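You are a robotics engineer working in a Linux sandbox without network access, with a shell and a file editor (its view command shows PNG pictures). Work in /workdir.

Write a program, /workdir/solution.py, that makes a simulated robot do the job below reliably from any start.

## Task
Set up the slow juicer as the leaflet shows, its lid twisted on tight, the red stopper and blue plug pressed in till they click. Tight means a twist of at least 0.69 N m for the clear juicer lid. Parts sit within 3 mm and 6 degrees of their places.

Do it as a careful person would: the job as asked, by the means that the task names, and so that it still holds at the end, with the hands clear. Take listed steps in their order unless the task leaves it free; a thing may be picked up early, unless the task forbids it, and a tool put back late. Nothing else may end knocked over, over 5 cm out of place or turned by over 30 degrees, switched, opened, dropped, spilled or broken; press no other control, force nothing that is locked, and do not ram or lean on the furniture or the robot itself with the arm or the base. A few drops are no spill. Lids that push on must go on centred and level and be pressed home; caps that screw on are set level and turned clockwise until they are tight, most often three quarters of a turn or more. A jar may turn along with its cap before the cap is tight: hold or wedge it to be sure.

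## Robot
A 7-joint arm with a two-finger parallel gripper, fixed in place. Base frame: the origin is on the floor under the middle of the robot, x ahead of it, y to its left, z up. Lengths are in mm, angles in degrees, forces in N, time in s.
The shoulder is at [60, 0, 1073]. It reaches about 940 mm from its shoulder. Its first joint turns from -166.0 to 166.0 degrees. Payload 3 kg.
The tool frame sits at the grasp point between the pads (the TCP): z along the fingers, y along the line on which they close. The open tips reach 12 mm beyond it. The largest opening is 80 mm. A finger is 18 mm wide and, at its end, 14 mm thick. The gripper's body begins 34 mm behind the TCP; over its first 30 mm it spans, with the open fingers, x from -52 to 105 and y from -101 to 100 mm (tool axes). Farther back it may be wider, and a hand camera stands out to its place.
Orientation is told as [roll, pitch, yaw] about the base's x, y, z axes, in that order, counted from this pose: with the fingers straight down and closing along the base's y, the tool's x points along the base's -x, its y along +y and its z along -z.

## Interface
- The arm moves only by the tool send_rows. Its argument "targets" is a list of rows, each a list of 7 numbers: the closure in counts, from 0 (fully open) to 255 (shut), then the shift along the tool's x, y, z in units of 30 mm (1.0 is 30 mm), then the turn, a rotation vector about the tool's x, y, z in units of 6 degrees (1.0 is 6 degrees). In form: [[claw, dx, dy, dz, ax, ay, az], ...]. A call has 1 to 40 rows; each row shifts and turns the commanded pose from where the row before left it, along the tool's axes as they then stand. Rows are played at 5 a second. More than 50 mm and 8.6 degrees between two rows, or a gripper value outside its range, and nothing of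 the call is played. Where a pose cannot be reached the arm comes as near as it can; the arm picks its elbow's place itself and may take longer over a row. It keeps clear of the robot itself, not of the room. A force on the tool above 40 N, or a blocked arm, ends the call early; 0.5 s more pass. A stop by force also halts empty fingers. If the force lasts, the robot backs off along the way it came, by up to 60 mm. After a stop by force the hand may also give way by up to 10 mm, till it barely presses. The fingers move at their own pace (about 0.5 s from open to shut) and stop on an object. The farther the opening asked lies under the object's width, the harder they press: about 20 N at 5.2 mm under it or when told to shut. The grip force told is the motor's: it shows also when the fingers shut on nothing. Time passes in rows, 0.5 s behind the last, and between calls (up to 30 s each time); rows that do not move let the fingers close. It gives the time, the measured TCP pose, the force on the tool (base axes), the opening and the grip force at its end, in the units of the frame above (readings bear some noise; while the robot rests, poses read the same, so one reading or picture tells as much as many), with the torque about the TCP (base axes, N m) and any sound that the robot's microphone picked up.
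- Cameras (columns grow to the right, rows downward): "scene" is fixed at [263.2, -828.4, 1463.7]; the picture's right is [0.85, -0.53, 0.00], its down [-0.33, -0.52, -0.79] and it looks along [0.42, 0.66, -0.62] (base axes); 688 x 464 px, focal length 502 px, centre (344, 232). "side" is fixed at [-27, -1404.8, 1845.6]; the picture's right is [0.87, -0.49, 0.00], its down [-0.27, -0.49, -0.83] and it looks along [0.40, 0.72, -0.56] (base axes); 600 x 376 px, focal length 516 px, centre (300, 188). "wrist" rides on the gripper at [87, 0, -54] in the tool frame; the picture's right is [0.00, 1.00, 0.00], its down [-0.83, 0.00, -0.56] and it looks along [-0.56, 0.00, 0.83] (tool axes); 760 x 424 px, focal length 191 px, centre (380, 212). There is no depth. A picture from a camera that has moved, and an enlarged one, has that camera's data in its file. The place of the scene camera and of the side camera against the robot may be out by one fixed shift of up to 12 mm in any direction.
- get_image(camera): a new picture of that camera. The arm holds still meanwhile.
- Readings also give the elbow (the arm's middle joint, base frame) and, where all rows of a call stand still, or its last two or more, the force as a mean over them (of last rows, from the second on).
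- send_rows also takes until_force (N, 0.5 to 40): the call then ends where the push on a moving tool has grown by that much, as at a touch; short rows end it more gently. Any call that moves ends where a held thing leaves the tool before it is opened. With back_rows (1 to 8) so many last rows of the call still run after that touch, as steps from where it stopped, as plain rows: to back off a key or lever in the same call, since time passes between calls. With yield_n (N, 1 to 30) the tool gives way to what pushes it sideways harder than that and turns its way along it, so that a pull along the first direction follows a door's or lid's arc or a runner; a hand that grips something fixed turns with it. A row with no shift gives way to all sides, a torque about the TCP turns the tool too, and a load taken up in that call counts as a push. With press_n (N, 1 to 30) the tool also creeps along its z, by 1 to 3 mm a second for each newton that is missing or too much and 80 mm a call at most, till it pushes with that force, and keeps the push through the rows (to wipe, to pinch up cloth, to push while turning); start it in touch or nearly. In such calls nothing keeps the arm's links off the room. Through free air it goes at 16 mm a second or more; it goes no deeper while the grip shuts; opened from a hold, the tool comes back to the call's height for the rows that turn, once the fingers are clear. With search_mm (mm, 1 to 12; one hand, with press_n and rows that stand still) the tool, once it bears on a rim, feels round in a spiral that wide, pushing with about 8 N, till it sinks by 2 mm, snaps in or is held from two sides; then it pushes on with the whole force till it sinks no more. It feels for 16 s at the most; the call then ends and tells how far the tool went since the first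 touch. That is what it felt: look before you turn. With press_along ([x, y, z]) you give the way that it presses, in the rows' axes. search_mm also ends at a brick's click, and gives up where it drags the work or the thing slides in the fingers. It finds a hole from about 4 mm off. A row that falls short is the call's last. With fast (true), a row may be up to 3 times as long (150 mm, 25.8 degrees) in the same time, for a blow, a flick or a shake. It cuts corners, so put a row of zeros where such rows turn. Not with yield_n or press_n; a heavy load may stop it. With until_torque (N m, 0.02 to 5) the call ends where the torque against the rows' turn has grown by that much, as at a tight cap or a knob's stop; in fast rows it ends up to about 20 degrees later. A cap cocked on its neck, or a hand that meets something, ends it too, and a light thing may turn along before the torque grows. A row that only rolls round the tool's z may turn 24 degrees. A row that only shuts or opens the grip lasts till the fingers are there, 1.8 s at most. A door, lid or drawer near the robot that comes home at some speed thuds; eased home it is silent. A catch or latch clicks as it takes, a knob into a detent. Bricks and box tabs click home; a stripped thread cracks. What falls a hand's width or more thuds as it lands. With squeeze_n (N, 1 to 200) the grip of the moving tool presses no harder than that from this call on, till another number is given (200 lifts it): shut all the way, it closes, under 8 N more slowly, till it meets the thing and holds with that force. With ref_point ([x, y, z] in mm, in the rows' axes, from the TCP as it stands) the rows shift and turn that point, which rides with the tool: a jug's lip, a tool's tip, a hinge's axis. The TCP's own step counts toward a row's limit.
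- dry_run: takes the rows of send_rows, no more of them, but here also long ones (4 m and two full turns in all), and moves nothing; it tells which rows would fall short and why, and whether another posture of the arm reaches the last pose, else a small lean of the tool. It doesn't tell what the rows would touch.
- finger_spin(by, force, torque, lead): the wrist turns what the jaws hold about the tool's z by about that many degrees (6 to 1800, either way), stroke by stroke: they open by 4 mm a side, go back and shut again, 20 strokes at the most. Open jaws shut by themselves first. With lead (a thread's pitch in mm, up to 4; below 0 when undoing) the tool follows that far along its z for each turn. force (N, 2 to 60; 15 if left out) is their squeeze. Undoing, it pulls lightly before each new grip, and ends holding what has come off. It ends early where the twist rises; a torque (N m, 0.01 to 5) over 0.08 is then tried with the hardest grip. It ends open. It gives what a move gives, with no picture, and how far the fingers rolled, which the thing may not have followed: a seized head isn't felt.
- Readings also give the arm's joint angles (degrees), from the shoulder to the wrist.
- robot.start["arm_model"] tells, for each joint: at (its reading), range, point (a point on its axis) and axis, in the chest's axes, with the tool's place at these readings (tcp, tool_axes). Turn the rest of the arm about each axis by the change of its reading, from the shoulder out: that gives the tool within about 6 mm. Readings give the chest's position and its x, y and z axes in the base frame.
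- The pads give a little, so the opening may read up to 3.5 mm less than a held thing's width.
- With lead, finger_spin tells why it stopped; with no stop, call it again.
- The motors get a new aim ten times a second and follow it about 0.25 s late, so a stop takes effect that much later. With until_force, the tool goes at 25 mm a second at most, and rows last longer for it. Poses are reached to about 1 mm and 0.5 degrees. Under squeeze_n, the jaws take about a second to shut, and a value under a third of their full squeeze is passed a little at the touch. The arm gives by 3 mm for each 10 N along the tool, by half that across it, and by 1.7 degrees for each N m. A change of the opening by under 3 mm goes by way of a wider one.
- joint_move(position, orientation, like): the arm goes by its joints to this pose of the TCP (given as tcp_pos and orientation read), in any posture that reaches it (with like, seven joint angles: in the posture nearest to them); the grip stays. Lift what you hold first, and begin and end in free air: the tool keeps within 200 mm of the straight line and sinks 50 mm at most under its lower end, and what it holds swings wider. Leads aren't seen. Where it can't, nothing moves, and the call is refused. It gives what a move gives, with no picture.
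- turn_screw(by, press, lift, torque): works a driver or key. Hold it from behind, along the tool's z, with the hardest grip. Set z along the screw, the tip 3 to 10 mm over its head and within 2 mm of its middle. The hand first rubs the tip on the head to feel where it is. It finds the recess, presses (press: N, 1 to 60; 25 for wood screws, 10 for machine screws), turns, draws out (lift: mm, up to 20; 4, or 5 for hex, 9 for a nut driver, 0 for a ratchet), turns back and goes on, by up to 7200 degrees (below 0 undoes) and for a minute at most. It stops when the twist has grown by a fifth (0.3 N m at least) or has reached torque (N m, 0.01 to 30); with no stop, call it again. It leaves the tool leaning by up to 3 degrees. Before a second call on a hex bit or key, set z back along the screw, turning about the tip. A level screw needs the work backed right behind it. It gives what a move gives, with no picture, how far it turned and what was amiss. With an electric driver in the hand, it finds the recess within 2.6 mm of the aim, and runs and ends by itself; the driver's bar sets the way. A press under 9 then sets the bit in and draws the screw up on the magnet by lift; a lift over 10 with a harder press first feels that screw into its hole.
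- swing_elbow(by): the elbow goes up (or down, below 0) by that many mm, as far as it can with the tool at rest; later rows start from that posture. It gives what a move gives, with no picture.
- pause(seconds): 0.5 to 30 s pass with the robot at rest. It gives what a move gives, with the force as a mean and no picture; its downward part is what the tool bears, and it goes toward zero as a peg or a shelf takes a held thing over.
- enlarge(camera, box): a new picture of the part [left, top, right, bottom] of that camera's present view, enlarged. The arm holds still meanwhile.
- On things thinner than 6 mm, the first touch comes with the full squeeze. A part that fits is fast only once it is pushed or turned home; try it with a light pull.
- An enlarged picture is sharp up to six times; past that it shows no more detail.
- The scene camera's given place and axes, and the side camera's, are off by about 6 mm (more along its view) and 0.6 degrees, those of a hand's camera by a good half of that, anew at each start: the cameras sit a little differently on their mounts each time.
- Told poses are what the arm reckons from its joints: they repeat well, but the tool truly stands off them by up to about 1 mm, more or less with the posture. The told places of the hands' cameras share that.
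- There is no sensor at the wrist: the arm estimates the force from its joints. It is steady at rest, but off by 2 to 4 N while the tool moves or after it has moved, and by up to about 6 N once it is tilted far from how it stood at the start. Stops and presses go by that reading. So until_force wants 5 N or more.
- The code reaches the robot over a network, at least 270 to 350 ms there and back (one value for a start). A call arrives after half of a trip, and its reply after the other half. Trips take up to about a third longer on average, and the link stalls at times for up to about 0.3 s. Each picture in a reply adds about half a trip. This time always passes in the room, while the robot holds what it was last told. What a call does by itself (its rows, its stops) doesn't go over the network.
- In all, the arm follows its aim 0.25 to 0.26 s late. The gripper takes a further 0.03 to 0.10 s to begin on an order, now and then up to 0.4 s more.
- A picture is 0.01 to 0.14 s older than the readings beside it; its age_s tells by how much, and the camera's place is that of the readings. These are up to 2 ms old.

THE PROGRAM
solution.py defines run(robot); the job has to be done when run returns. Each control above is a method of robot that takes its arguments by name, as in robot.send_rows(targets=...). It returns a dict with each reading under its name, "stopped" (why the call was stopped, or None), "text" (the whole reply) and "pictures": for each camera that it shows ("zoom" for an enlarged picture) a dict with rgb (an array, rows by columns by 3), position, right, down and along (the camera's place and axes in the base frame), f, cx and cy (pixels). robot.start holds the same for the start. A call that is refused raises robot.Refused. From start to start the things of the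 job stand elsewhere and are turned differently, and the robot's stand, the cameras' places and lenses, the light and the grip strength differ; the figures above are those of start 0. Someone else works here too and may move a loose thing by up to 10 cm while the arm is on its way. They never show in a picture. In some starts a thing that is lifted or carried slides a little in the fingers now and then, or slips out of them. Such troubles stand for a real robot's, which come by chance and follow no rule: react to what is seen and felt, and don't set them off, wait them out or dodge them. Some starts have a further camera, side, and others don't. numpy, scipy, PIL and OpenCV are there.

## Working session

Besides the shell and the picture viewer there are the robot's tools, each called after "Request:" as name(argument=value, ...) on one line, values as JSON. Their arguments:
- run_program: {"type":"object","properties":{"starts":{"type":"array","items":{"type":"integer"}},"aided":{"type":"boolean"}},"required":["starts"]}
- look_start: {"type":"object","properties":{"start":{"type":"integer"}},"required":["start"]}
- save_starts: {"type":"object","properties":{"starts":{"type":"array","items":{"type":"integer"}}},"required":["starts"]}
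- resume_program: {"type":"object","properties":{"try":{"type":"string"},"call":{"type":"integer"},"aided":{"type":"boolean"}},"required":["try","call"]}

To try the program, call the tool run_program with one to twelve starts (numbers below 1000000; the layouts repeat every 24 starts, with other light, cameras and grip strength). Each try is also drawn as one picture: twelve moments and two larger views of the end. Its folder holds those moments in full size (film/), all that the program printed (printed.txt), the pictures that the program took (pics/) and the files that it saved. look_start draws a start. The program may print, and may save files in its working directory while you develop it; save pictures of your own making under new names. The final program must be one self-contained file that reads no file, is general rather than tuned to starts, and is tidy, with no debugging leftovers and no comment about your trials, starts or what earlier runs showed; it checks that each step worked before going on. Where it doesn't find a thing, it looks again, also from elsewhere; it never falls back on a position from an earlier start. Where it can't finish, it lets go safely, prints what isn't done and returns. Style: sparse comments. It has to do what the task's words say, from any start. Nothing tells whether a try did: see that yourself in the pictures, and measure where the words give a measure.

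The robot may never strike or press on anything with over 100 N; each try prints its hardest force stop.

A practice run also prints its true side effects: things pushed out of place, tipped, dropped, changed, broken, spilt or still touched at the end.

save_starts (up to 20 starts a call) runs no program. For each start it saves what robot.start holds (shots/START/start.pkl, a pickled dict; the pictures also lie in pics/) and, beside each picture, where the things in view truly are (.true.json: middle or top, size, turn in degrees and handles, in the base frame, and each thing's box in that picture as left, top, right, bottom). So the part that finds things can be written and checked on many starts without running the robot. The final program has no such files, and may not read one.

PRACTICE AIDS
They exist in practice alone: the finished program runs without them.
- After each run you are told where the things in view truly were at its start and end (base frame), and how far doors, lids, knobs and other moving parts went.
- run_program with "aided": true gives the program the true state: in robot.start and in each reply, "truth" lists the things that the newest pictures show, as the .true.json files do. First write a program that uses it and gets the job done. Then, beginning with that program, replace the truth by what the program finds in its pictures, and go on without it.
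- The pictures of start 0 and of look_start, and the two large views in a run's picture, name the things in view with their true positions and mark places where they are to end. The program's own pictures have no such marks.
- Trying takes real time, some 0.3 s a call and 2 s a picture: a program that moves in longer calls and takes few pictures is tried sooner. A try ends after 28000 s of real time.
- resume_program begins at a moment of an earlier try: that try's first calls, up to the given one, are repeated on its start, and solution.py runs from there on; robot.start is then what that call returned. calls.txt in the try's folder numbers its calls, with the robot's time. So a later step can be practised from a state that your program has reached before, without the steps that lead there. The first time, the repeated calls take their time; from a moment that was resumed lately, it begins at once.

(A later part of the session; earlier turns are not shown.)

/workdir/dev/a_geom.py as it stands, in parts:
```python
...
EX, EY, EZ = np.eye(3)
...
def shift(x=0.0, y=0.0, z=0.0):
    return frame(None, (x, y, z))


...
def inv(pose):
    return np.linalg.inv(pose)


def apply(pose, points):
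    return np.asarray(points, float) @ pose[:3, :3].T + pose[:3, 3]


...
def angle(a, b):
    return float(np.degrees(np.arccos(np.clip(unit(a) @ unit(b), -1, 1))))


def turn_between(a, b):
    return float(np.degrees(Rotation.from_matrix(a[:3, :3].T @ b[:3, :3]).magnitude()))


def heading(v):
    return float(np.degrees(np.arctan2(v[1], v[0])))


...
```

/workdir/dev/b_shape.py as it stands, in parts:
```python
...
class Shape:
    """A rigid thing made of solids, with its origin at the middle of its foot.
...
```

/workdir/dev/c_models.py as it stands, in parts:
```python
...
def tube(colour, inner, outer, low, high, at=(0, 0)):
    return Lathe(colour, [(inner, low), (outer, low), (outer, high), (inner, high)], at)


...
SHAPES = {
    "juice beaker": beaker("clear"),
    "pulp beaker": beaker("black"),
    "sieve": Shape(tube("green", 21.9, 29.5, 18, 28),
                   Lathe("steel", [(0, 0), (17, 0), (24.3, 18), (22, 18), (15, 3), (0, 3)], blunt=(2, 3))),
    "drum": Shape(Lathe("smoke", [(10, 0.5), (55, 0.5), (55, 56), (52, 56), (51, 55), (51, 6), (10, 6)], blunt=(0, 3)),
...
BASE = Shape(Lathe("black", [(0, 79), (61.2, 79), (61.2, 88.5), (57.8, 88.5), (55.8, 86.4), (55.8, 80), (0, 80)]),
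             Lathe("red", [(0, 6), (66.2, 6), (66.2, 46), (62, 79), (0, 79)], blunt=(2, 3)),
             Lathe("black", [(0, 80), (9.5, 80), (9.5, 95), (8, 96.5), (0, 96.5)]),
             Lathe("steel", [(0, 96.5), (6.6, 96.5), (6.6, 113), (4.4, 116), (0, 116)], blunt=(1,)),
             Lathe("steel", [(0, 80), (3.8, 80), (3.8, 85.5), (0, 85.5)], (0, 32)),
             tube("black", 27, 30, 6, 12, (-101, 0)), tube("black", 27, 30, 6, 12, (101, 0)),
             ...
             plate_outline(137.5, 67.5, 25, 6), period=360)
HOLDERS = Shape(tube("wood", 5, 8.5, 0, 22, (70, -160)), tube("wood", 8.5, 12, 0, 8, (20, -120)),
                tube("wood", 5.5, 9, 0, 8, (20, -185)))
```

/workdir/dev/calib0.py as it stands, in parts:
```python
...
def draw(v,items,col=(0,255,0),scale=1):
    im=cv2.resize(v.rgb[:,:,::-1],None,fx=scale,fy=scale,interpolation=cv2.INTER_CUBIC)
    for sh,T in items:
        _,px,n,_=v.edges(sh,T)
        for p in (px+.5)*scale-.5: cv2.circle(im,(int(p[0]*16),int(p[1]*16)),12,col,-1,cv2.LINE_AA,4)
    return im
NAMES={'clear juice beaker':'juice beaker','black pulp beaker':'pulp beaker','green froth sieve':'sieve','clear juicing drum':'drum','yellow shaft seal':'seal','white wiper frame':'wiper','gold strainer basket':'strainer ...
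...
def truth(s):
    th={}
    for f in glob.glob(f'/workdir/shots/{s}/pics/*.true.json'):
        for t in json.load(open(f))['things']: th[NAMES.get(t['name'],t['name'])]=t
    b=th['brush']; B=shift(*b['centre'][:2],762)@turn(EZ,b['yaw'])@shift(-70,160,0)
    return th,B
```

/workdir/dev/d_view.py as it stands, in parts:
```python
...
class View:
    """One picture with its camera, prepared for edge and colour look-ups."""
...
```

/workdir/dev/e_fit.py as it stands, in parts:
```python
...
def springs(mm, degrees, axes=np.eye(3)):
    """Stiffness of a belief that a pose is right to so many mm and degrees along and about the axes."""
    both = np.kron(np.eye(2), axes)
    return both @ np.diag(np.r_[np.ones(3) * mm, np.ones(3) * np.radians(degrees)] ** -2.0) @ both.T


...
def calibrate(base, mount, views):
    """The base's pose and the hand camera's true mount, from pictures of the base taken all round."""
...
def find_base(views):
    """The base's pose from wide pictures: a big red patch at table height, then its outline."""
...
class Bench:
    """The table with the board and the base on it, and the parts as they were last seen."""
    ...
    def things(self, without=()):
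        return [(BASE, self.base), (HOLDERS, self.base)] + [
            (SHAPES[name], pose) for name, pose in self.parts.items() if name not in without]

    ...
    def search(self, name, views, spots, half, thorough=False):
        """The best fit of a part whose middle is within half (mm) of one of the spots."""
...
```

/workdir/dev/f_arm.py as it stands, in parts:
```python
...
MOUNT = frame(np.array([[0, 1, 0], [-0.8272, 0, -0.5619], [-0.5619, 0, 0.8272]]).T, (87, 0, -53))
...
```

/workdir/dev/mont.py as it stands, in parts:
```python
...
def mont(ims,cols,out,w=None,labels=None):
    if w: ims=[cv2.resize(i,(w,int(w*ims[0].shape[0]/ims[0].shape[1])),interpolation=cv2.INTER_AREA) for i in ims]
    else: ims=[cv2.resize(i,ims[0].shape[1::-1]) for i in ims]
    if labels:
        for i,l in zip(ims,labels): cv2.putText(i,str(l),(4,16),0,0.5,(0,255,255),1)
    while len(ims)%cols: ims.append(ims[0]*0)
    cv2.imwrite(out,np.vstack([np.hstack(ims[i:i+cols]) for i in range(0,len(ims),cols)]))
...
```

```bash
cd /workdir; cat dev/e3.py dev/calib0.py dev/mont.py dev/mk.sh dev/t8.py dev/t9.py; ls start0/pics shots | head -50
```

```text
import pickle
def run(robot):
    a=Arm(robot); th={t['name']:t for t in robot.start['truth']}
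    b=th['orange cleaning brush']; B=shift(*b['centre'][:2],762)@turn(EZ,b['yaw'])@shift(-70,160,0)
    shots=[]
    def look(tag,pts=None):
        v=a.look(pts); shots.append(dict(tag=tag,rgb=v.rgb,f=v.f,cx=v.centre[0]+.5,cy=v.centre[1]+.5,tool=a.tool,right=EX,down=EY,along=EZ,q=a.reply['joint angles']))
    def aim(point,dist,yaw,lean,off):
        T=aimed((0,0,0),yaw,lean); ray=T[:3,:3]@[-np.sin(np.radians(off)),0,np.cos(np.radians(off))]
        return moved(T,point-dist*ray-T[:3,:3]@MOUNT[:3,3])
    out=heading(B[:3,3]-SHOULDER); o=unit((B[:3,3]-SHOULDER)[:2])
    for dy,dist,off in ((-95,300,12),(0,260,35),(95,300,12),(180,300,4)):
        T=aim(apply(B,(0,0,60)),dist,out+dy,(0,0),off); a.go(T); look('base',apply(B,BASE.cloud))
    face=heading(B[:3,1])
    for x in (-390,-130,130,390):
        T=aimed(apply(B,(x,-105,290)),face)
        while strain(T)>.7: T=moved(T,-10*unit((T[:3,3]-SHOULDER)*[1,1,0]))
        a.go(T); look('survey')
    for t in sorted(th.values(),key=lambda t:heading(np.array(t['centre'])-SHOULDER)):
        if 'board' in t['name'] or 'base' in t['name']: continue
        X=np.array(t['centre']); out=heading(X-SHOULDER); o=unit((X-SHOULDER)[:2]); r=norm(t['size'])/2*.8+18
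        for dy,dist,off in ((0,230,8),(40,200,36)):
            for lean in (0,10,20,30,40):
                T=aim(X,dist,out+dy,o*lean,off); T[2,3]=max(T[2,3],905)
                if posture(T)[0]<700: break
            a.go(T); look(t['name'],X+r*np.vstack([np.eye(3),-np.eye(3)]))
    pickle.dump(shots,open('shots.pkl','wb'))
    print(a.reply['joint angles'],a.reply['t'])
import sys,pickle
for f in ['a_geom','b_shape','c_models','d_view','e_fit','f_arm']: exec(open(f'/workdir/dev/{f}.py').read())
np.set_printoptions(precision=2,suppress=True,linewidth=200)
from mont import mont
def draw(v,items,col=(0,255,0),scale=1):
    im=cv2.resize(v.rgb[:,:,::-1],None,fx=scale,fy=scale,interpolation=cv2.INTER_CUBIC)
    for sh,T in items:
        _,px,n,_=v.edges(sh,T)
        for p in (px+.5)*scale-.5: cv2.circle(im,(int(p[0]*16),int(p[1]*16)),12,col,-1,cv2.LINE_AA,4)
    return im
NAMES={'clear juice beaker':'juice beaker','black pulp beaker':'pulp beaker','green froth sieve':'sieve','clear juicing drum':'drum','yellow shaft seal':'seal','white wiper frame':'wiper','gold strainer basket':'strainer','brown auger':'auger','red hopper':'hopper','black pusher':'pusher','orange cleaning brush':'brush','clear juicer lid':'lid','red spout stopper':'stopper','blue pulp plug':'plug'}
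import json,glob
def truth(s):
    th={}
    for f in glob.glob(f'/workdir/shots/{s}/pics/*.true.json'):
        for t in json.load(open(f))['things']: th[NAMES.get(t['name'],t['name'])]=t
    b=th['brush']; B=shift(*b['centre'][:2],762)@turn(EZ,b['yaw'])@shift(-70,160,0)
    return th,B
import sys,pickle,cv2,numpy as np
def mont(ims,cols,out,w=None,labels=None):
    if w: ims=[cv2.resize(i,(w,int(w*ims[0].shape[0]/ims[0].shape[1])),interpolation=cv2.INTER_AREA) for i in ims]
    else: ims=[cv2.resize(i,ims[0].shape[1::-1]) for i in ims]
    if labels:
        for i,l in zip(ims,labels): cv2.putText(i,str(l),(4,16),0,0.5,(0,255,255),1)
    while len(ims)%cols: ims.append(ims[0]*0)
    cv2.imwrite(out,np.vstack([np.hstack(ims[i:i+cols]) for i in range(0,len(ims),cols)]))
if __name__=='__main__':
    S=pickle.load(open(sys.argv[1],'rb')); idx=[int(x) for x in sys.argv[2].split(',')]
    mont([S[i]['rgb'][:,:,::-1].copy() for i in idx],int(sys.argv[3]),'/workdir/pics/a.png',int(sys.argv[4]) if len(sys.argv)>4 else None,[f"{i} {S[i]['tag']}" for i in idx])
#!/bin/sh
cd /workdir/dev; cat "$@" > ../solution.py
from calib0 import *
exec(open('f_arm.py').read())
S,P,mount=pickle.load(open('cal0.pkl','rb'))
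for s in S[::5]:
    T=frame(s['R'],s['p']); print(s['q'],np.array(posture(T)[:4]),round(float(strain(T)),2),attitude(T)[0].round())
from calib0 import *
import time
for s in range(20):
    d=pickle.load(open(f'../shots/{s}/start.pkl','rb')); th,B=truth(s); o=[]
    for c,p in d['pictures'].items():
        t=time.time(); f=find_base([View(p)])
        o.append(f"{c} none" if f is None else f"{c} {f.score:.2f} d={norm(f.pose[:3,3]-B[:3,3]):.0f} a={turn_between(f.pose,B):.0f} {time.time()-t:.0f}s")
    print(s,o)
shots:
0
1
10
11
12
13
14
15
16
17
18
19
2
3
4
5
6
7
8
9

start0/pics:
000_scene.json
000_scene.png
000_side.json
000_side.png
000_wrist.json
000_wrist.png
```

View /workdir/start0/pics/000_scene.png

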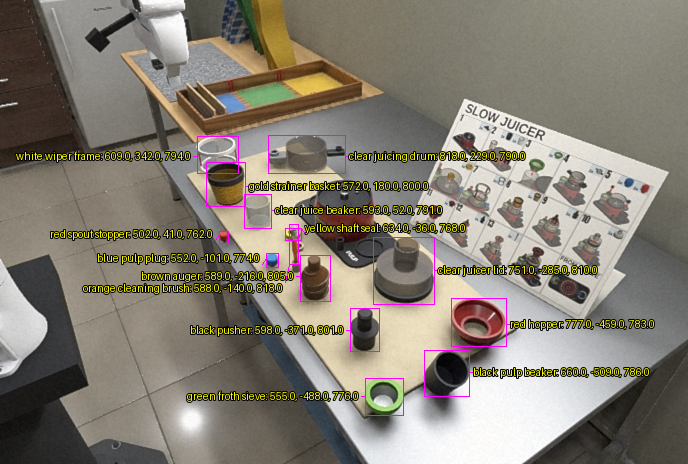

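```bash
cd /workdir/dev; cat > t10.py <<'E'
from calib0 import *
import time
for s in (1,3,15,18):
    S=pickle.load(open(f'../runs/005_start{s}/shots.pkl','rb')); th,B=truth(s)
    d=pickle.load(open(f'../shots/{s}/start.pkl','rb'))
    f=find_base([View(d['pictures']['wrist'])])
    t=time.time()
    views=[View(x,x['tool'],MOUNT) for x in S if x['tag']=='base']
    b,m=calibrate(f.pose,MOUNT,views)
    print(s,'base err',(inv(B)@b)[:3,3],round(turn_between(B,b),2),'mount',m[:3,3],np.degrees(Rotation.from_matrix(m[:3,:3]@MOUNT[:3,:3].T).as_rotvec()),round(time.time()-t,1), Fit(BASE,b,views,1.5).scores)
    pickle.dump((b,m),open(f'../runs/005_start{s}/cal.pkl','wb'))
    if s==3: mont([draw(v,[(BASE,b),(HOLDERS,b)]) for v in views],2,'../pics/a.png')
E
python3 t10.py
```

```text
1 base err [ 0.12 -0.34 -0.  ] 0.05 mount [ 88.99   3.18 -53.24] [ 0.18 -0.36  0.3 ] 0.2 [0.65 0.63 0.63 0.7 ]
3 base err [-0.55  0.25 -0.  ] 0.24 mount [ 89.35  -3.16 -52.1 ] [-0.4  -0.1   0.19] 0.2 [0.63 0.64 0.63 0.71]
15 base err [-0.16  0.61 -0.  ] 0.12 mount [ 87.88   0.8  -54.27] [-0.11  0.18  0.28] 0.2 [0.59 0.63 0.6  0.68]
18 base err [-0.49  0.72  0.  ] 0.08 mount [ 87.26  -2.77 -54.35] [-0.08  0.01  0.32] 0.2 [0.65 0.66 0.64 0.72]
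```

View /workdir/pics/a.png

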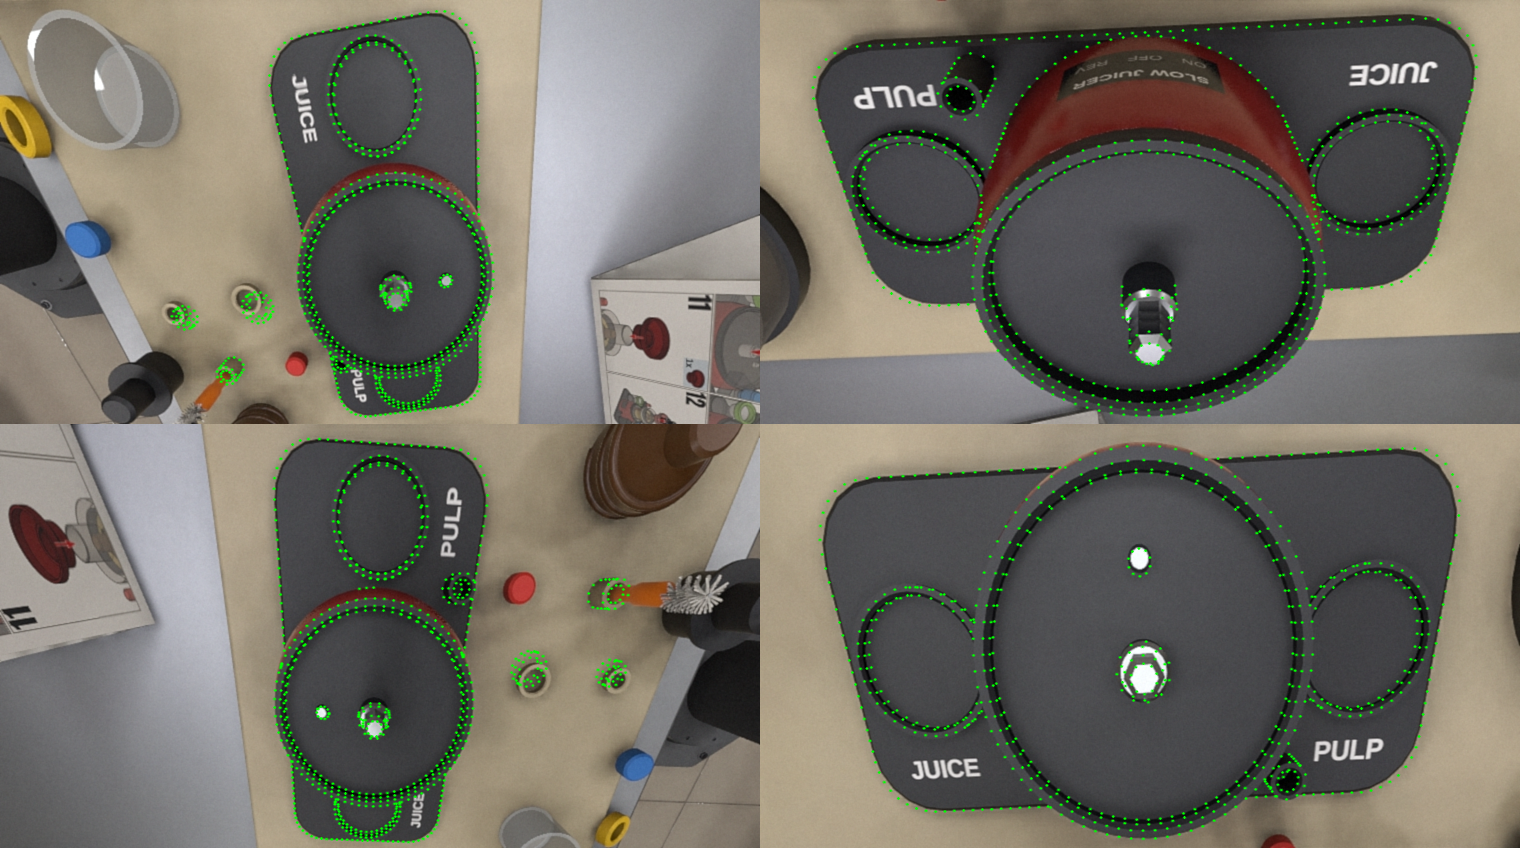

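```bash
cd /workdir/dev; cat > t11.py <<'E'
from calib0 import *
import time
ims=[]
for s in (3,15):
    S=pickle.load(open(f'../runs/005_start{s}/shots.pkl','rb')); b,m=pickle.load(open(f'../runs/005_start{s}/cal.pkl','rb'))
    views=[View(x,x['tool'],m) for x in S if x['tag'] in('base','survey')]
    for at,ri,ro in (((14,-118),8.5,12),((15,-182),5.5,9),((70,-160),5,8.5)):
        COLOURS['wood']=(None,None,(-1,9))
        best=[]
        for h in (6,8,10,12,22):
          for dr in (-1,0,1):
            sh=Shape(tube('wood',ri+dr,ro+dr,0,h),step=2)
            f=Fit(sh,b@shift(*at,0),views,6,springs([10,10,.01],.01))
            best.append((round(f.score,2),h,dr,(inv(b)@f.pose)[:2,3].round(1).tolist()))
        print(s,at,sorted(best)[::-1][:3])
E
python3 t11.py
cat > t12.py <<'E'
from calib0 import *
import time,sys
for s in map(int,sys.argv[1:]):
    S=pickle.load(open(f'../runs/005_start{s}/shots.pkl','rb')); b,m=pickle.load(open(f'../runs/005_start{s}/cal.pkl','rb')); th,B=truth(s)
    bench=Bench(b); ims=[];lab=[]
    rng=np.random.default_rng(s)
    for full,name in NAMES.items():
        views=[View(x,x['tool'],m) for x in S if x['tag']==full]
        t=th[name]; t0=time.time()
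        f=bench.search(name,views,[np.array(t['centre'])+rng.uniform(-8,8,3)],20)
        if f is None or f.score<.45:
            g=bench.search(name,views,[np.array(t['centre'])+rng.uniform(-8,8,3)],20,True)
            if g and (not f or g.score>f.score): f=g
        if f is None: print(s,name,'none'); ims+=[v.rgb[:,:,::-1].copy() for v in views]; continue
        c=apply(f.pose,SHAPES[name].hull)
        print(s,f"{name:13s} {f.score:.2f}",f.scores,(c.min(0)+c.max(0))/2-t['centre'],'tilt %.0f/%s'%(angle(f.pose[:3,2],EZ),t.get('tilt')),'yaw %.0f/%s'%(heading(f.pose[:3,0]),t.get('yaw')),'%.1fs'%(time.time()-t0))
        ims+=[draw(v,[(SHAPES[name],f.pose)]) for v in views]
    mont(ims,5,f'../pics/a{s}.png',380)
E
python3 t12.py 1 3 15 18
```

```text
3 (14, -118) [(0.29, 12, 1, [11.2, -123.3]), (0.27, 8, 1, [12.5, -123.9]), (0.27, 6, 0, [12.6, -123.3])]
3 (15, -182) [(0.2, 8, 0, [12.6, -187.3]), (0.19, 10, 0, [12.6, -186.3]), (0.18, 10, 1, [13.5, -187.8])]
3 (70, -160) [(0.36, 22, 1, [69.8, -160.5]), (0.35, 22, 0, [69.1, -160.5]), (0.3, 22, -1, [68.8, -162.0])]
15 (14, -118) [(0.39, 8, -1, [11.2, -124.1]), (0.38, 6, -1, [11.3, -124.2]), (0.37, 10, -1, [11.7, -124.0])]
15 (15, -182) [(0.24, 12, 0, [15.4, -187.5]), (0.2, 8, 0, [15.2, -186.8]), (0.17, 12, 1, [14.9, -186.3])]
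15 (70, -160) [(0.4, 22, 1, [69.0, -160.9]), (0.4, 22, 0, [68.9, -160.5]), (0.3, 22, -1, [68.3, -159.2])]
1 juice beaker  0.68 [0.67 0.75] [-1.73 -2.73  0.77] tilt 26/26 yaw -135/-120.0 0.2s
1 pulp beaker   0.85 [0.91 0.86] [-0.16  0.85 -0.02] tilt 0/0 yaw -45/-134.0 0.1s
1 sieve         0.88 [0.94 0.91] [-0.6  -0.31  0.74] tilt 0/0 yaw -45/166.0 0.2s
1 drum          0.69 [0.73 0.72] [ 1.59 -3.    0.66] tilt 0/0 yaw -64/-64.0 0.4s
1 seal          0.86 [0.89 0.91] [ 0.3  -0.03 -0.14] tilt 0/0 yaw -45/102.0 0.2s
1 wiper         0.72 [0.76 0.76] [ 0.84 -0.61  1.  ] tilt 0/0 yaw 40/39.0 0.4s
1 strainer      0.80 [0.82 0.87] [0.86 0.02 0.7 ] tilt 0/0 yaw -45/-45.0 0.2s
1 auger         0.67 [0.69 0.71] [ 0.44 -0.27  0.31] tilt 0/0 yaw -45/153.0 0.2s
1 hopper        0.80 [0.88 0.8 ] [-0.28 -0.12  0.48] tilt 0/0 yaw -45/172.0 0.2s
1 pusher        0.81 [0.89 0.8 ] [-0.84 -0.43 -0.06] tilt 0/0 yaw -45/-152.0 0.1s
1 brush         0.22 [0.   0.24] [4.68 1.48 6.84] tilt 18/0 yaw -45/-45.0 0.2s
1 lid           0.46 [0.46 0.51] [-0.54  0.11  0.32] tilt 0/0 yaw -45/-45.0 0.2s
1 stopper       0.87 [0.92 0.9 ] [-0.65 -1.13  0.73] tilt 0/0 yaw -45/120.0 0.2s
1 plug          0.66 [0.68 0.71] [ 0.56 -0.43  7.1 ] tilt 180/0 yaw 135/-47.0 0.4s
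3 juice beaker  0.68 [0.73 0.7 ] [-0.62  0.26  0.67] tilt 0/0 yaw -45/-45.0 0.1s
3 pulp beaker   0.82 [0.89 0.84] [-0.43  0.93 -0.  ] tilt 0/0 yaw -135/120.0 0.2s
3 sieve         0.87 [0.91 0.91] [-0.67 -0.4   0.51] tilt 0/0 yaw -45/-170.0 0.2s
3 drum          0.63 [0.68 0.63] [2.41 3.54 0.33] tilt 0/0 yaw 31/31.0 0.4s
3 seal          0.78 [0.84 0.81] [-0.65  0.13  0.29] tilt 30/30 yaw -135/97.0 0.2s
3 wiper         0.65 [0.71 0.66] [-0.16 -0.62  0.52] tilt 10/10 yaw 177/176.0 0.3s
3 strainer      0.78 [0.79 0.84] [ 0.35 -0.05 -0.33] tilt 0/0 yaw -45/-126.0 0.2s
3 auger         0.58 [0.62 0.59] [-0.45 -0.03  0.82] tilt 1/0 yaw -45/-45.0 0.1s
3 hopper        0.79 [0.82 0.83] [-0.81  0.33  0.17] tilt 0/0 yaw -45/124.0 0.2s
3 pusher        0.74 [0.84 0.71] [-0.8  -0.52  0.12] tilt 0/0 yaw -135/33.0 0.2s
3 brush         0.24 [0.   0.26] [ 3.59 11.73  0.55] tilt 1/0 yaw -45/-45.0 0.2s
3 lid           0.44 [0.46 0.46] [-0.88 -0.12  0.87] tilt 0/0 yaw -45/-45.0 0.4s
3 stopper       0.86 [0.9  0.89] [0.03 0.16 0.74] tilt 0/0 yaw -45/-40.0 0.2s
3 plug          0.85 [0.91 0.88] [-0.73 -0.75  0.42] tilt 0/0 yaw -45/-161.0 0.2s
15 juice beaker  0.62 [0.67 0.64] [-0.1   0.24 -0.1 ] tilt 0/0 yaw -45/-16.0 0.1s
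15 pulp beaker   0.72 [0.75 0.76] [-0.83 -1.13  0.33] tilt 23/23 yaw -135/-47.0 0.2s
15 sieve         0.82 [0.85 0.88] [-0.1   0.65  0.16] tilt 0/0 yaw -45/-61.0 0.2s
15 drum          0.58 [0.62 0.6 ] [-1.69  0.47 -0.05] tilt 0/0 yaw 166/166.0 0.4s
15 seal          0.84 [0.9  0.87] [ 0.3   0.59 -0.03] tilt 1/0 yaw -45/177.0 0.2s
15 wiper         0.67 [0.69 0.71] [ 0.51 -0.31  0.36] tilt 13/13 yaw -143/37.0 0.3s
15 strainer      0.75 [0.78 0.81] [-0.1   0.55 -0.13] tilt 0/0 yaw -45/-45.0 0.2s
15 auger         0.59 [0.63 0.6 ] [-1.13 -0.53  1.27] tilt 0/0 yaw -45/116.0 0.2s
15 hopper        0.70 [0.73 0.74] [ 2.31 -3.5   2.5 ] tilt 15/15 yaw -45/125.0 0.2s
15 pusher        0.58 [0.62 0.6 ] [-1.82  3.01 -1.53] tilt 81/82 yaw -45/-131.0 0.3s
15 brush         0.27 [0.  0.3] [ 3.41  8.54 -0.82] tilt 4/0 yaw -45/-45.0 0.2s
15 lid           0.41 [0.41 0.45] [-0.3  -0.45 -0.49] tilt 0/0 yaw -45/-45.0 0.4s
15 stopper       0.82 [0.86 0.87] [ 0.02  0.52 -0.64] tilt 0/0 yaw -45/135.0 0.2s
15 plug          0.84 [0.89 0.87] [-0.22 -0.38  0.52] tilt 0/0 yaw -45/-78.0 0.2s
18 juice beaker  0.75 [0.79 0.79] [-0.   -0.11 -0.17] tilt 0/0 yaw -45/12.0 0.2s
18 pulp beaker   0.84 [0.88 0.88] [-0.14  0.41 -0.77] tilt 0/0 yaw -45/-46.0 0.1s
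18 sieve         0.89 [0.92 0.94] [-0.22 -0.15 -0.02] tilt 0/0 yaw -135/5.0 0.2s
18 drum          0.68 [0.74 0.68] [ 1.82 -0.45 -0.43] tilt 0/0 yaw -23/-23.0 0.4s
18 seal          0.87 [0.94 0.89] [-0.17  0.6  -0.65] tilt 1/0 yaw -45/-110.0 0.2s
18 wiper         0.69 [0.72 0.72] [ 0.06 -0.58 -0.03] tilt 0/0 yaw 54/53.0 0.4s
18 strainer      0.81 [0.84 0.86] [-0.29 -0.67 -0.27] tilt 0/0 yaw -45/-116.0 0.2s
18 auger         0.69 [0.76 0.68] [-1.71  0.07 -0.  ] tilt 0/0 yaw -45/88.0 0.2s
18 hopper        0.80 [0.84 0.83] [ 4.18 -4.83  2.41] tilt 24/24 yaw -45/-97.0 0.2s
18 pusher        0.65 [0.71 0.65] [-2.42  3.8  -1.69] tilt 82/82 yaw -45/41.0 0.3s
18 brush         0.24 [0.   0.26] [ 2.92 10.92 -1.17] tilt 2/0 yaw -45/-45.0 0.2s
18 lid           0.47 [0.48 0.51] [-0.4  -0.96 -0.25] tilt 0/0 yaw -45/-45.0 0.2s
18 stopper       0.87 [0.91 0.91] [-0.12 -0.44 -0.54] tilt 0/0 yaw -135/-19.0 0.2s
18 plug          0.82 [0.87 0.86] [ 0.72  1.78 -1.29] tilt 90/90 yaw 37/-52.0 0.3s
```

View /workdir/pics/a1.png

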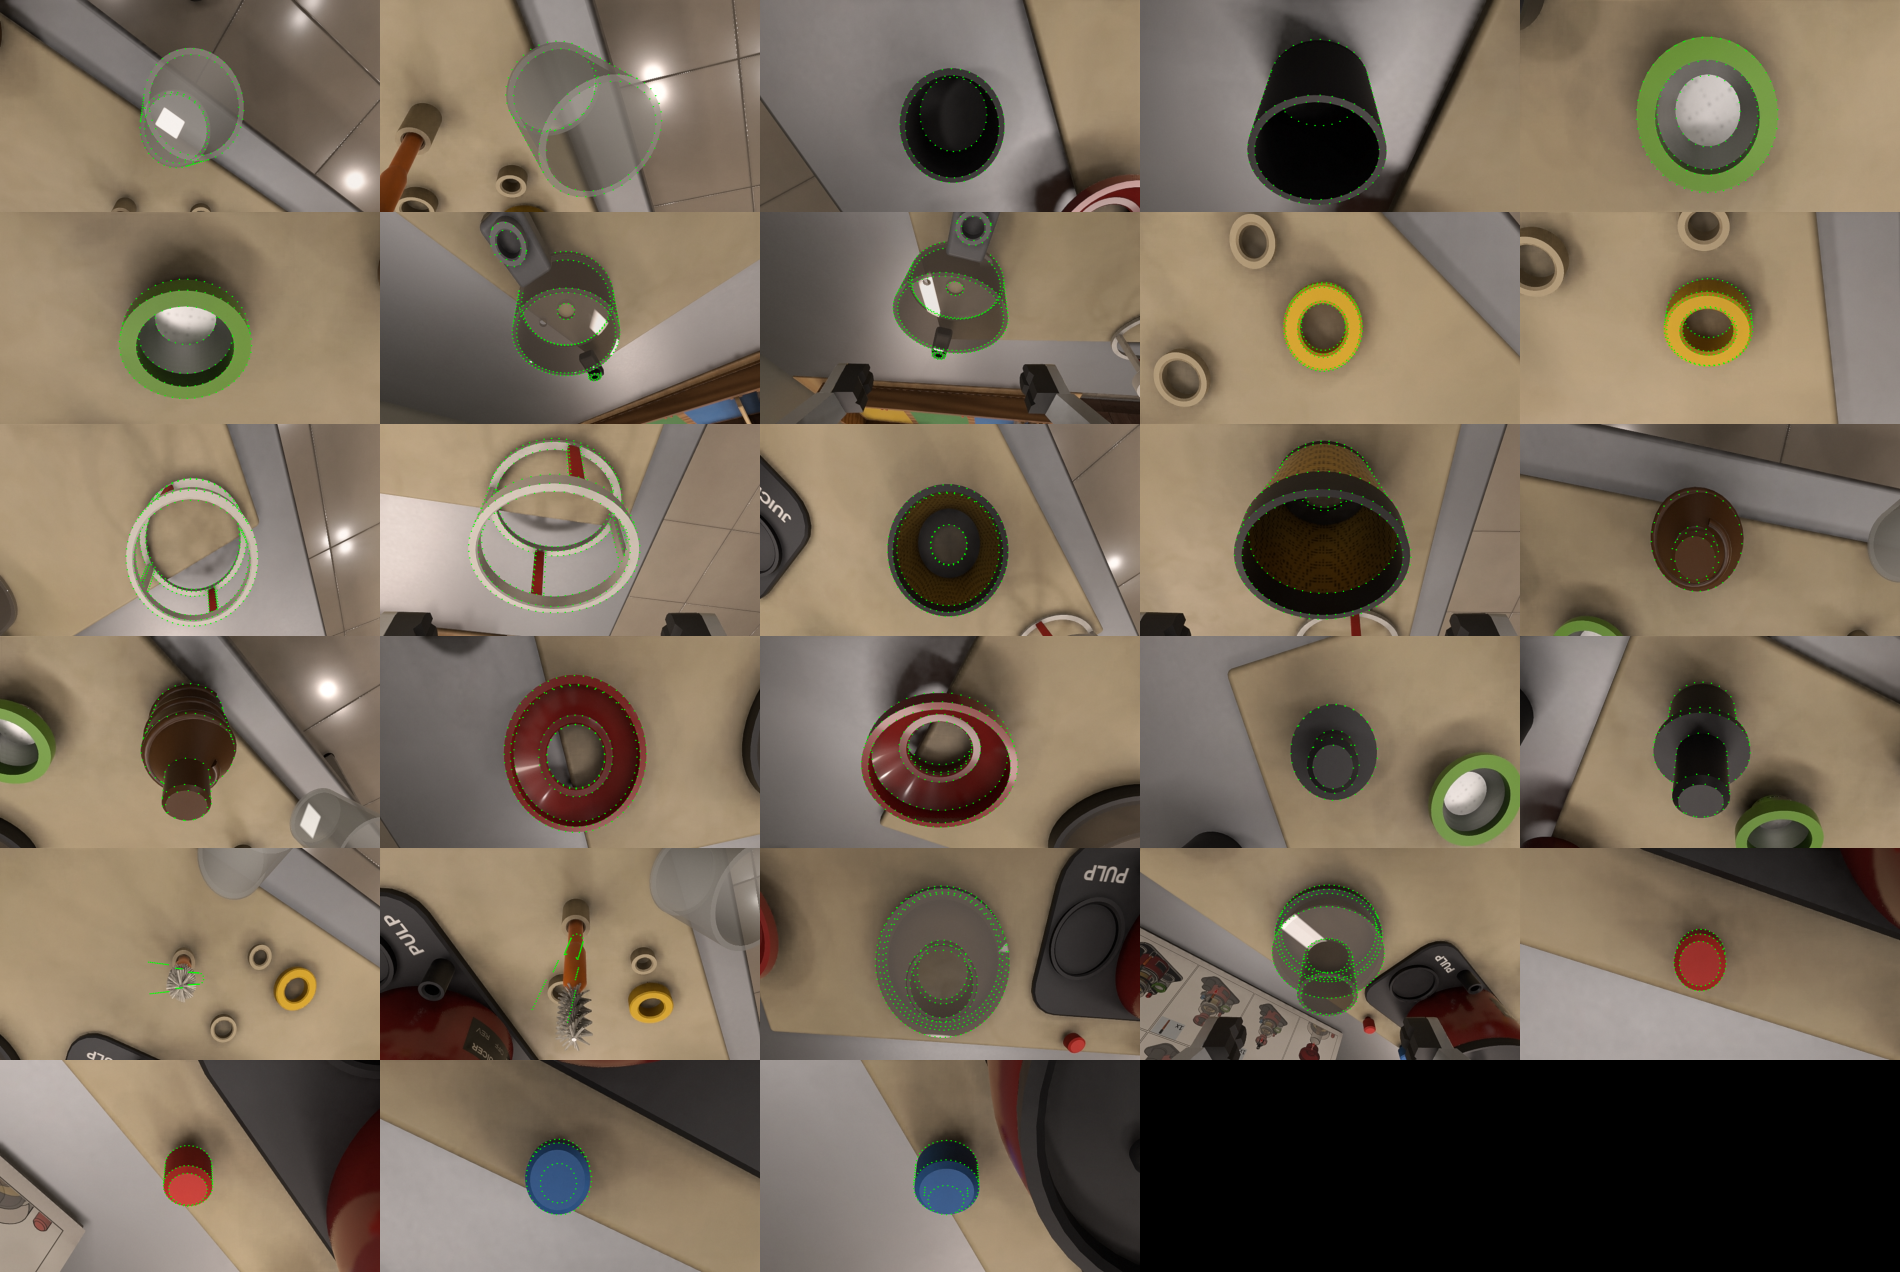

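```bash
cd /workdir/dev; sed -i 's/tube("wood", 8.5, 12, 0, 8, (20, -120))/tube("wood", 8.5, 12, 0, 9, (12, -124))/; s/tube("wood", 5.5, 9, 0, 8, (20, -185))/tube("wood", 5.5, 9, 0, 9, (14, -187))/' c_models.py
cat > t13.py <<'E'
from calib0 import *
import time,sys
for s in map(int,sys.argv[1:]):
    S=pickle.load(open(f'../runs/005_start{s}/shots.pkl','rb')); b,m=pickle.load(open(f'../runs/005_start{s}/cal.pkl','rb')); th,B=truth(s)
    bench=Bench(b); ims=[];lab=[]
    views=[View(x,x['tool'],m) for x in S if x['tag'] in('survey','base')]
    for v in views: v.screens=bench.things()[:1]
    spots=[apply(b,(x,y,0)) for x in range(-500,501,100) for y in range(-220,200,100)]
    for name in ['hopper','sieve','strainer','auger','seal','plug','stopper','wiper','lid','drum','pulp beaker','pusher','juice beaker']:
        t=th[name]; t0=time.time()
        f=bench.search(name,views,spots,50)
        if f is None: print(s,name,'none'); continue
        c=apply(f.pose,SHAPES[name].hull)
        print(s,f"{name:13s} {f.score:.2f}",f.scores,(c.min(0)+c.max(0))/2-t['centre'],'tilt %.0f/%s'%(angle(f.pose[:3,2],EZ),t.get('tilt')),'%.1fs'%(time.time()-t0))
        if f.score>.3: bench.parts[name]=f.pose
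    mont([draw(v,bench.things()) for v in views[4:]],2,f'../pics/a{s}.png')
E
python3 t13.py 1 18
```

```text
1 hopper        0.56 [0.61 0.56] [-0.72 -0.75  1.37] tilt 1/0 0.6s
1 sieve         0.75 [0.81 0.77] [-0.81 -0.77  1.19] tilt 0/0 0.1s
1 strainer      0.72 [0.73 0.77] [ 0.33 -0.34  0.59] tilt 0/0 0.4s
1 auger         0.49 [0.61 0.43 0.51] [-0.3   0.38  0.79] tilt 0/0 0.8s
1 seal          0.62 [0.62 0.67 0.59 0.61 0.65] [ 0.01 -0.16 -0.07] tilt 0/0 0.3s
1 plug          0.57 [0.67 0.   0.71 0.88 0.3  0.54 0.   0.28] [ 0.28 -0.32  1.19] tilt 1/0 0.2s
1 stopper       0.67 [0.68 0.73 0.79 0.81 0.   0.   0.63 0.48] [ 0.02 -0.53  0.35] tilt 1/0 0.5s
1 wiper         0.65 [0.67 0.72] [ 0.73 -0.47  1.89] tilt 0/0 2.3s
1 lid           0.43 [0.51 0.39 0.45 0.45] [-0.03  0.11 -0.02] tilt 0/0 2.9s
1 drum          0.50 [0.51 0.54 0.5 ] [ 2.41 -3.86  2.14] tilt 1/0 3.2s
1 pulp beaker   0.65 [0.74 0.67] [-0.53 -0.29  1.28] tilt 1/0 1.3s
1 pusher        0.67 [0.58 0.84] [-0.91 -0.45  0.34] tilt 0/0 1.2s
1 juice beaker  0.34 [0.2  0.3  0.38 0.49] [-2.47 -2.75  0.21] tilt 26/26 1.7s
18 hopper        0.53 [0.61 0.52] [ 4.96 -4.06  1.04] tilt 24/24 0.6s
18 sieve         0.78 [0.83 0.81] [-0.96  0.61 -1.53] tilt 0/0 0.2s
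18 strainer      0.60 [0.55 0.66 0.71] [-1.45 -0.66  1.08] tilt 0/0 0.5s
18 auger         0.49 [0.49 0.54] [-1.31  1.86 -1.38] tilt 0/0 0.7s
18 seal          0.59 [0.66 0.57 0.61 0.56] [-1.17  0.94 -0.36] tilt 0/0 0.3s
18 plug          0.30 [0.41 0.3  0.33 0.21 0.33 0.15 0.  ] [ 0.28 -0.03  2.92] tilt 24/90 0.2s
18 stopper       0.66 [0.68 0.6  0.71 0.72] [-0.85  0.46 -0.28] tilt 1/0 0.5s
18 wiper         0.64 [0.64 0.73] [-0.45 -0.21  0.82] tilt 0/0 2.5s
18 lid           0.43 [0.43 0.46 0.45] [-0.28  0.71 -1.05] tilt 0/0 3.1s
18 drum          0.50 [0.48 0.56 0.52] [ 1.19 -2.05  2.23] tilt 0/0 3.1s
18 pulp beaker   0.70 [0.71 0.75] [-0.64  1.49 -2.01] tilt 0/0 1.3s
18 pusher        0.16 [0.17] [-9.43 16.07 14.51] tilt 4/82 1.3s
18 juice beaker  0.51 [0.6  0.49 0.21 0.67 0.59] [-0.35  1.02  0.34] tilt 0/0 2.0s
```

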